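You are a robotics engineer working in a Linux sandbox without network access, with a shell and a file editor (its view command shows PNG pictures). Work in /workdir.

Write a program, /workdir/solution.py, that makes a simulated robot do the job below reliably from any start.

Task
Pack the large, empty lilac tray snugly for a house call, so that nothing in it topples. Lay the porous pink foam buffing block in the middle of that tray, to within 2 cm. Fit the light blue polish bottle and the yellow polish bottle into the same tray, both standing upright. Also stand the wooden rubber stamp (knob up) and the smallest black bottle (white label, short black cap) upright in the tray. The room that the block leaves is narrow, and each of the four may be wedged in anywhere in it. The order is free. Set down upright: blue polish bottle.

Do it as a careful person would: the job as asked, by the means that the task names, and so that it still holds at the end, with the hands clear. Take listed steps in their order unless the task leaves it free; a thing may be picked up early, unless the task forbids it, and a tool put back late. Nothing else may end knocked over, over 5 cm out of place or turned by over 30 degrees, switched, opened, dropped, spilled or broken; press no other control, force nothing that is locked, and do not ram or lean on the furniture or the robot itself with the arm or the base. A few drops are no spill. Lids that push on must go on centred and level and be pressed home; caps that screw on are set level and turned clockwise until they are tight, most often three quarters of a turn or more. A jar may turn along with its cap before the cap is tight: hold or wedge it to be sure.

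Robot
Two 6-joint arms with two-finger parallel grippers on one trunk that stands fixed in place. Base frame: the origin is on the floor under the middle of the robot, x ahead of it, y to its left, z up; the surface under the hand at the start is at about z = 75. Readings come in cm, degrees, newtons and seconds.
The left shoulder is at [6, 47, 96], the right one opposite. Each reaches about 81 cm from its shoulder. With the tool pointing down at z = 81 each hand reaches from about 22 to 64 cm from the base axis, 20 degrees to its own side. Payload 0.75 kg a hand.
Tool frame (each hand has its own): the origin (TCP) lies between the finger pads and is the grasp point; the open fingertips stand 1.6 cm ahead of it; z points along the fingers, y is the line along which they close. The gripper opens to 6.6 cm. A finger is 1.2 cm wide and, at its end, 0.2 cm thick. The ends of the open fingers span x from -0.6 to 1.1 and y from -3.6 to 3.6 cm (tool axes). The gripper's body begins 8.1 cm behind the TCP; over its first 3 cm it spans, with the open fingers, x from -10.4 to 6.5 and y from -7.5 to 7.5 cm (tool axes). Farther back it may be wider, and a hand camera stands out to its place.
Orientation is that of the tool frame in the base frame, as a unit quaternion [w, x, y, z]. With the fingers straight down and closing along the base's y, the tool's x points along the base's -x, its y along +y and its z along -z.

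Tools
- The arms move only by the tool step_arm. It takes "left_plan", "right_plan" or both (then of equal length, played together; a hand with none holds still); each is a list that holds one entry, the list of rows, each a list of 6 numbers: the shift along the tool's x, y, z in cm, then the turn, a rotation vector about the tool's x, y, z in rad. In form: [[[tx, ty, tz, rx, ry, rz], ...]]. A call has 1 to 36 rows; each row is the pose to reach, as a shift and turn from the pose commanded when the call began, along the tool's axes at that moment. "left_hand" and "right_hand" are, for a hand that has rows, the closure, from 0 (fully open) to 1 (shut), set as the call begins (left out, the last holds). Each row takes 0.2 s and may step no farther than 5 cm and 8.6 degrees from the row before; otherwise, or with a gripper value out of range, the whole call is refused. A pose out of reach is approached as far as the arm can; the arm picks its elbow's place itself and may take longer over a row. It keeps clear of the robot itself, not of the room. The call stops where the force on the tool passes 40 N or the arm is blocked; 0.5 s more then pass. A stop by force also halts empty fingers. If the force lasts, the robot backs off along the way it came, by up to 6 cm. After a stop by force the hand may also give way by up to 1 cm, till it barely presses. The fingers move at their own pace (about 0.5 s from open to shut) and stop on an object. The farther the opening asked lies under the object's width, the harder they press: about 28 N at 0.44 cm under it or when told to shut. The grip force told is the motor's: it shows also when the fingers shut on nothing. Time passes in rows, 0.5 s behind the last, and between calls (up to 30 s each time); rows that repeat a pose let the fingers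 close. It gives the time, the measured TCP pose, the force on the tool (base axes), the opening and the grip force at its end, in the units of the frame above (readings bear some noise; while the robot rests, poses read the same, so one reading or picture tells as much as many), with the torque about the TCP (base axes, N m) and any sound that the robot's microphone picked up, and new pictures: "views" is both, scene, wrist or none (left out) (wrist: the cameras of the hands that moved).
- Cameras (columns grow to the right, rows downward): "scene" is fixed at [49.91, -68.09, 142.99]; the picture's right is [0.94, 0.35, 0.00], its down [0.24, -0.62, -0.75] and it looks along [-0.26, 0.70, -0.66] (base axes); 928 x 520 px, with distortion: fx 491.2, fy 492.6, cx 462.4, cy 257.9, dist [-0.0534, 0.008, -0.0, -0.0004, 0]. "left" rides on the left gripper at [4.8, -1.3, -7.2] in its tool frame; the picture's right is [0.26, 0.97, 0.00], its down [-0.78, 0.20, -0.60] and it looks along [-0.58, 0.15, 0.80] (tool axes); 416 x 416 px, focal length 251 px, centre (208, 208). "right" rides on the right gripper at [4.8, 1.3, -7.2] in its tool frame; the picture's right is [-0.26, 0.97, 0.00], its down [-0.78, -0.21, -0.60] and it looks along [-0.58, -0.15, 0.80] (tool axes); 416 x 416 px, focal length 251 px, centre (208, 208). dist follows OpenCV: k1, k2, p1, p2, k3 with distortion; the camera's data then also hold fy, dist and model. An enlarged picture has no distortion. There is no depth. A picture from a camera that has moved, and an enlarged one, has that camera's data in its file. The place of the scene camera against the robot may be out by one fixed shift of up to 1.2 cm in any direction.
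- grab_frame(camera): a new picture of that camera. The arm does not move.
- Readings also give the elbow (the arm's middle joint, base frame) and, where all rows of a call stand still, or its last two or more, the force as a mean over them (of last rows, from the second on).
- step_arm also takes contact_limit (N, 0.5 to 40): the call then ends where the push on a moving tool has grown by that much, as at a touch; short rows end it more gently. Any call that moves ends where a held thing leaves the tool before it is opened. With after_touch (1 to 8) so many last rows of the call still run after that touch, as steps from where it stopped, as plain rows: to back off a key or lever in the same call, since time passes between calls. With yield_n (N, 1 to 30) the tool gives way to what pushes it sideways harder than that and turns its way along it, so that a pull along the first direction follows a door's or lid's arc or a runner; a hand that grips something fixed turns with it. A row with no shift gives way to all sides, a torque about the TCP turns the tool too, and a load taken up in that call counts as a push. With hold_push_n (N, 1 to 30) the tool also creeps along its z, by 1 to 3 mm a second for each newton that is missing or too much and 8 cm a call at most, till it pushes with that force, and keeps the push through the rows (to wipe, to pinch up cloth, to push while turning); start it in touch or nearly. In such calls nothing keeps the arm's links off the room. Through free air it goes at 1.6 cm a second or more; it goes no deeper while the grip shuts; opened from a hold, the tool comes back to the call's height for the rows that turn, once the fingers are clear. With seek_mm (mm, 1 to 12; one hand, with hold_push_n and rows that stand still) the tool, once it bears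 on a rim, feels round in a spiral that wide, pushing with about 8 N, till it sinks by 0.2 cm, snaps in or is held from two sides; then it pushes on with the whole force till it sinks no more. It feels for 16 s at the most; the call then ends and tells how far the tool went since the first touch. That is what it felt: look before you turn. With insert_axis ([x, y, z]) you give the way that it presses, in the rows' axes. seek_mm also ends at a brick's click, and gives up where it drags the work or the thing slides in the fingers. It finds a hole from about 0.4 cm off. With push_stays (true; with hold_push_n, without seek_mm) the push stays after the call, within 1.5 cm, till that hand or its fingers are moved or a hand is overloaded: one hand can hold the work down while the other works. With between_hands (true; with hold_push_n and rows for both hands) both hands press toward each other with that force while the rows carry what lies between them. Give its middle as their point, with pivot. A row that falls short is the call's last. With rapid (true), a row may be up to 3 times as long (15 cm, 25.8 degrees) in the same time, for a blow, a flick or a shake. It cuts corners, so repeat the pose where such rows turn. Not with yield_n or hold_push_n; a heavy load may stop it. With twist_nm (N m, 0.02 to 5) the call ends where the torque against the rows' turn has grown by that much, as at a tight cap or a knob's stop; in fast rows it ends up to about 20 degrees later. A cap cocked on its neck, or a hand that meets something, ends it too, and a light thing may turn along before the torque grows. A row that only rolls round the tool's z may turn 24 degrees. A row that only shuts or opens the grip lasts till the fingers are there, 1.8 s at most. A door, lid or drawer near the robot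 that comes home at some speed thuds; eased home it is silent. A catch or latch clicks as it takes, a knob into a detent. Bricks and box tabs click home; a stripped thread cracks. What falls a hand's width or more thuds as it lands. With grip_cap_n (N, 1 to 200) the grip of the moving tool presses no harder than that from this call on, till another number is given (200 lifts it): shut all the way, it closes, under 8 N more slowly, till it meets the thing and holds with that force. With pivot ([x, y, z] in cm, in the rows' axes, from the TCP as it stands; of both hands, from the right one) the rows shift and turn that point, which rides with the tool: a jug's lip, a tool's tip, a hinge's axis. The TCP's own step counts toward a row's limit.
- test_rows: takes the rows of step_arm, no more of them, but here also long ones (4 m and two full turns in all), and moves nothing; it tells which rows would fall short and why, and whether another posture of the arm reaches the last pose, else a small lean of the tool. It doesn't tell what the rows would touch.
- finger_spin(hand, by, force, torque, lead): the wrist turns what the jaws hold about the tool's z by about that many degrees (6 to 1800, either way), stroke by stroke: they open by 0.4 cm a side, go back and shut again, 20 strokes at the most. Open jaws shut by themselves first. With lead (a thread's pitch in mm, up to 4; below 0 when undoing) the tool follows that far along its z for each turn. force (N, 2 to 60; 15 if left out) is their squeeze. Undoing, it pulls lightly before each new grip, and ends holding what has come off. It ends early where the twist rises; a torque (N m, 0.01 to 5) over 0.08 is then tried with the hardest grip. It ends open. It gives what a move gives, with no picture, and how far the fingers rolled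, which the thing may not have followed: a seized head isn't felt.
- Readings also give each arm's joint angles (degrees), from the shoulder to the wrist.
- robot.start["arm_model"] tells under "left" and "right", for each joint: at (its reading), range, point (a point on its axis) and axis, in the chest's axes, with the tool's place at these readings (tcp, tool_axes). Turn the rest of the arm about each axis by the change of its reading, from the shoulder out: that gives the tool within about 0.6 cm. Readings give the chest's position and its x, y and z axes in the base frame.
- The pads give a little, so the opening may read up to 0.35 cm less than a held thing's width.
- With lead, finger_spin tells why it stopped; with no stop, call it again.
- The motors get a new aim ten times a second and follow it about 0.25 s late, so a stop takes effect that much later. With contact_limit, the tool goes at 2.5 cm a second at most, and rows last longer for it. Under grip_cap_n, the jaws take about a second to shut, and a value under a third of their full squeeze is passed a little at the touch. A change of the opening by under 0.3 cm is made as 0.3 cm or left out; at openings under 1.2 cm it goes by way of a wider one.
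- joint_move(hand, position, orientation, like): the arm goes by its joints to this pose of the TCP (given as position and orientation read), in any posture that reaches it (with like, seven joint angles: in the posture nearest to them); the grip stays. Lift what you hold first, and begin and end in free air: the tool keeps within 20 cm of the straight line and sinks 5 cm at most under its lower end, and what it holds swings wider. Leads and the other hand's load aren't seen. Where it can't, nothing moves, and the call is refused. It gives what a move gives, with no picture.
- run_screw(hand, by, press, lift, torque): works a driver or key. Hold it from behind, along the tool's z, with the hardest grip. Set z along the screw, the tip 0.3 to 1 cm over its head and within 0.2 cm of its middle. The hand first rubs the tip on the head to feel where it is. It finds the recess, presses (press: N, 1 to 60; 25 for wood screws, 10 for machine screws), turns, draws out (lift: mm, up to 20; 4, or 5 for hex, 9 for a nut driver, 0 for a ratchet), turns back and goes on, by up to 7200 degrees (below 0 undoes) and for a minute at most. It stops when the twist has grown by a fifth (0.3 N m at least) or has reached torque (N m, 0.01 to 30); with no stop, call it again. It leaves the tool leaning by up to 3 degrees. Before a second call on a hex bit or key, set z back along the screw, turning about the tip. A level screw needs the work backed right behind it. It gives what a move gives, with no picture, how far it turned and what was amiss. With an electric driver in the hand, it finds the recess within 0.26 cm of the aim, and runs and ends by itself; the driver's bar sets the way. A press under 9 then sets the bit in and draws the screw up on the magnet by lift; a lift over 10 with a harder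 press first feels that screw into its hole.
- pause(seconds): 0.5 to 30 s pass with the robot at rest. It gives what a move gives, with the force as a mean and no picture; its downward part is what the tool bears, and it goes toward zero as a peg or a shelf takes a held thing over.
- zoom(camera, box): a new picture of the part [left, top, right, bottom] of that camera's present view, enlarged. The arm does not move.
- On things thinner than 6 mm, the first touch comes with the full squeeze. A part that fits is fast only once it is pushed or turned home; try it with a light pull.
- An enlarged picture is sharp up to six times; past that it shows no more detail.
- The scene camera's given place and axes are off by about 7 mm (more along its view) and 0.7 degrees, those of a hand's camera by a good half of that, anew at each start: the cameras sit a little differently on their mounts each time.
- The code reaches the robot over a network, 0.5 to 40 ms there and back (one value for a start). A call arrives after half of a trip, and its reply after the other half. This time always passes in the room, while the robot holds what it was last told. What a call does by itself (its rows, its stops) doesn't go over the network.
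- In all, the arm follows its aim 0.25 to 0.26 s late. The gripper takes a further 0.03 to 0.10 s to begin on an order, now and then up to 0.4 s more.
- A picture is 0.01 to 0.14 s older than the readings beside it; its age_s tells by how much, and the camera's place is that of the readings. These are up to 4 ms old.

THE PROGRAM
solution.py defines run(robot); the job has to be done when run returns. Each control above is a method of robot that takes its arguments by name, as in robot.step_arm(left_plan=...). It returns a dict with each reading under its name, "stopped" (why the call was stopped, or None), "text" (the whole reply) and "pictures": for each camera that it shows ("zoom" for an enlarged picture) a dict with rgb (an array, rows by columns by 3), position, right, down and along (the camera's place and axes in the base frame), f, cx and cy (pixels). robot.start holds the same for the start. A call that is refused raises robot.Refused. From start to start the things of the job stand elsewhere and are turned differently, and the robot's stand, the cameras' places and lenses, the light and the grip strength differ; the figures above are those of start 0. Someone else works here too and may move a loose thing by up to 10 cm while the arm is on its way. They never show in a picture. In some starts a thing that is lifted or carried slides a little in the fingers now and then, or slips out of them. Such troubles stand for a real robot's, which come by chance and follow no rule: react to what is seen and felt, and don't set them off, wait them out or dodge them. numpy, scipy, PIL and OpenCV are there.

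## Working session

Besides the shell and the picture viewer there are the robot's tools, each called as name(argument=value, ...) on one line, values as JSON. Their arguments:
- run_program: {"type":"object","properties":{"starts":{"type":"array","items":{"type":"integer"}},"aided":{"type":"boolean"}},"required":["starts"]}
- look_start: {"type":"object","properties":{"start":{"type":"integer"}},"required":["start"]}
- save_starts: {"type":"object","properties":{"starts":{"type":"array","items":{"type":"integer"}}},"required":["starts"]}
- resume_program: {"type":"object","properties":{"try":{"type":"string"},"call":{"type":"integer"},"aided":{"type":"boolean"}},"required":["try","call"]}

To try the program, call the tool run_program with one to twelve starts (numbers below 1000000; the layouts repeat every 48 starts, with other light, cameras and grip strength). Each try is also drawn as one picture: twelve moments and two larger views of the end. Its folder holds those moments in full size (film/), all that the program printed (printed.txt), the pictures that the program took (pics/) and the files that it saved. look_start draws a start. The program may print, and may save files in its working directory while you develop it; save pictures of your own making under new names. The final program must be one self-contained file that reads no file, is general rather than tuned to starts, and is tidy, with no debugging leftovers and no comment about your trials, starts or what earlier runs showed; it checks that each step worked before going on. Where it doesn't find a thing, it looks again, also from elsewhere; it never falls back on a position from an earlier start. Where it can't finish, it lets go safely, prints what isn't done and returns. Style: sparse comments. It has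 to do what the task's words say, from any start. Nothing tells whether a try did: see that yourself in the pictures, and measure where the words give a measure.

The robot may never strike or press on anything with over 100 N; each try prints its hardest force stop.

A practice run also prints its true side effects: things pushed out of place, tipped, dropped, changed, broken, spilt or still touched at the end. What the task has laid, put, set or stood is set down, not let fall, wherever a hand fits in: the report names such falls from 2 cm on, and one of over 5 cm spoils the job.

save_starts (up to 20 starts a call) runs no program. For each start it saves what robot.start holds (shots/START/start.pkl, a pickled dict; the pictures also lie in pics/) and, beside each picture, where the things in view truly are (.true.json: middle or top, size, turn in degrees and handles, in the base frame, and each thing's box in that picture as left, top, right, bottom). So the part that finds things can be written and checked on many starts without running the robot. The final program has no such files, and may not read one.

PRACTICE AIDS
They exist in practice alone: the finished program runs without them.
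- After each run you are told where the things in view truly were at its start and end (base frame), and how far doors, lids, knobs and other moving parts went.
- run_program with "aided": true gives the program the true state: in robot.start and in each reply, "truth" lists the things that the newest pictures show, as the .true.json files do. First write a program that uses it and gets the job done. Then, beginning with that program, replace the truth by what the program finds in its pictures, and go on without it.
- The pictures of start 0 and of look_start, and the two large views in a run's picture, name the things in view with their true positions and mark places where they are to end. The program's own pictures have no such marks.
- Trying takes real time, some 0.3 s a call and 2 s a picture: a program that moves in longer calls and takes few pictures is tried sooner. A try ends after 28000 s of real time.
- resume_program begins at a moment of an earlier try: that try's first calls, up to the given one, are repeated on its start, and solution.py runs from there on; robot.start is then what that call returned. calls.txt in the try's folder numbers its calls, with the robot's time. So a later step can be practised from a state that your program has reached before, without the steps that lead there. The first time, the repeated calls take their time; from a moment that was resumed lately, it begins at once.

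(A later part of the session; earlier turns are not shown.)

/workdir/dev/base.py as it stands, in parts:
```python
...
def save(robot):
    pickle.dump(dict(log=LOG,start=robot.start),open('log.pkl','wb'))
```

View /tmp/m38.png

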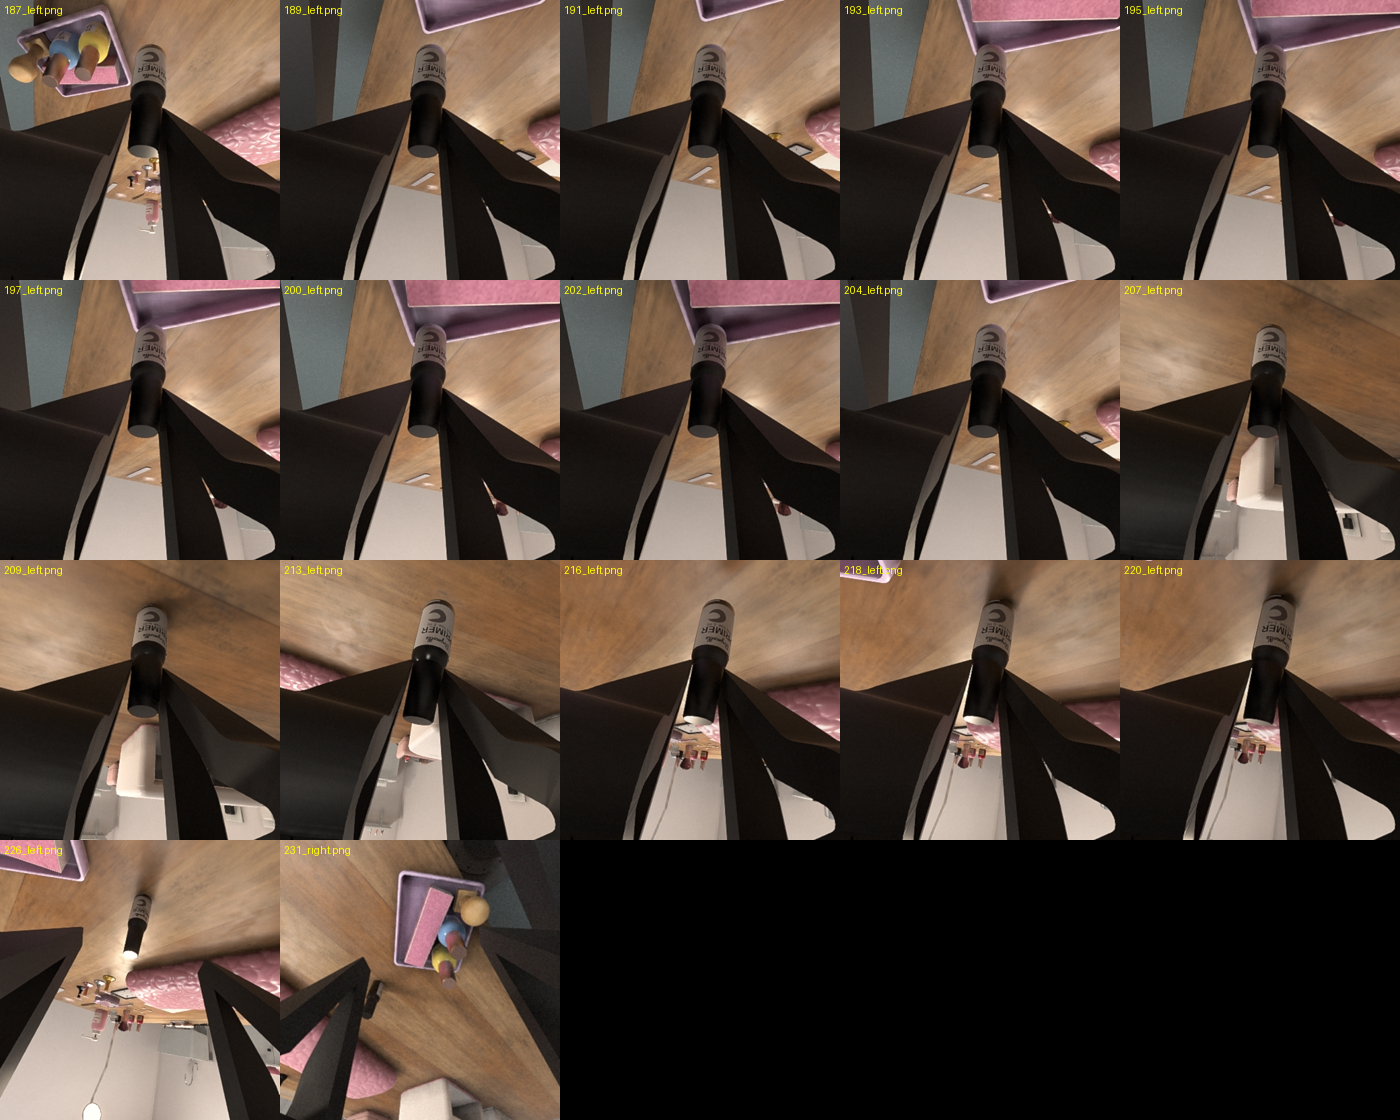

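View /tmp/m41.png

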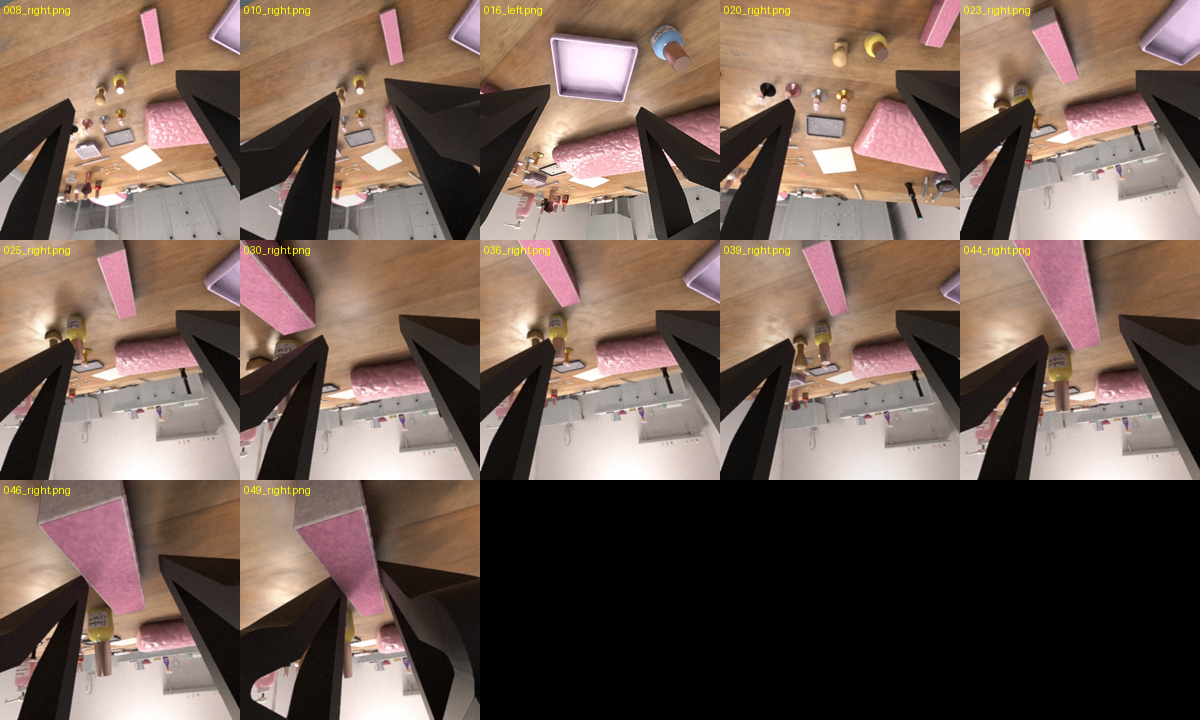

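View /tmp/m42.png

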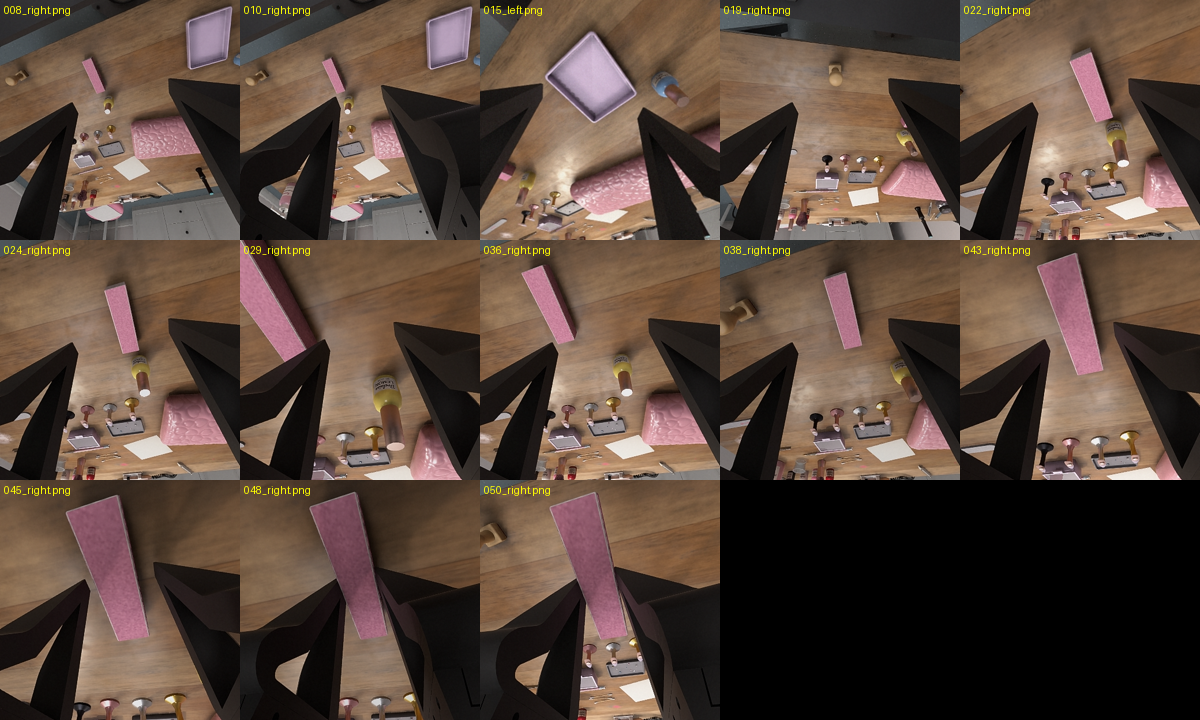

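```bash
cd /workdir; python - <<'E'
import glob
from PIL import Image,ImageDraw
for s,S in((35,130),(37,130)):
    P=sorted(glob.glob(f'runs/032_start{s}/pics/*.png'))[7:]
    n=12;W=Image.new('RGB',(n*S,-(-len(P)//n)*S))
    for i,p in enumerate(P):
        im=Image.open(p).convert('RGB').resize((S,S));ImageDraw.Draw(im).text((2,2),p.split("/")[-1][:5],fill='yellow');W.paste(im,(i%n*S,i//n*S))
    W.save(f'/tmp/m{s}.png')
E
ls runs | sed 's/.*start//' | sort -n | uniq | tr '\n' ' ' | cut -c1-2500
```

```text
0 1 2 3 4 5 6 7 8 9 10 11 12 13 14 15 16 17 18 19 20 21 22 23 24 25 26 27 28 29 30 31 32 33 34 35 36 37 38 39 40 41 42 43 60 65 73 76 102 106 121 340 1984 3485 6408 7855 8698 11204 11916 12022 16542 18119 18192 19599 21892 22011 24107 24839 26217 28134 29569 32883 34850 36011 42632 44018 49706 52399 54398 65238 65637 67998 70051 71344 74082 74762 76521 80140 80424 83537 83780 84439 84889 85987 86019 86765 88386 91645 93793 98405 100713 110027 110029 110040 110044 110933 113258 120020 120025 120029 120600 125119 125633 125859 130009 130010 130035 138870 140026 140028 140030 140043 141996 144022 146641 200028 210003 230023 300005 320033 330009 340006 400015 430008 430039 440021 
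```

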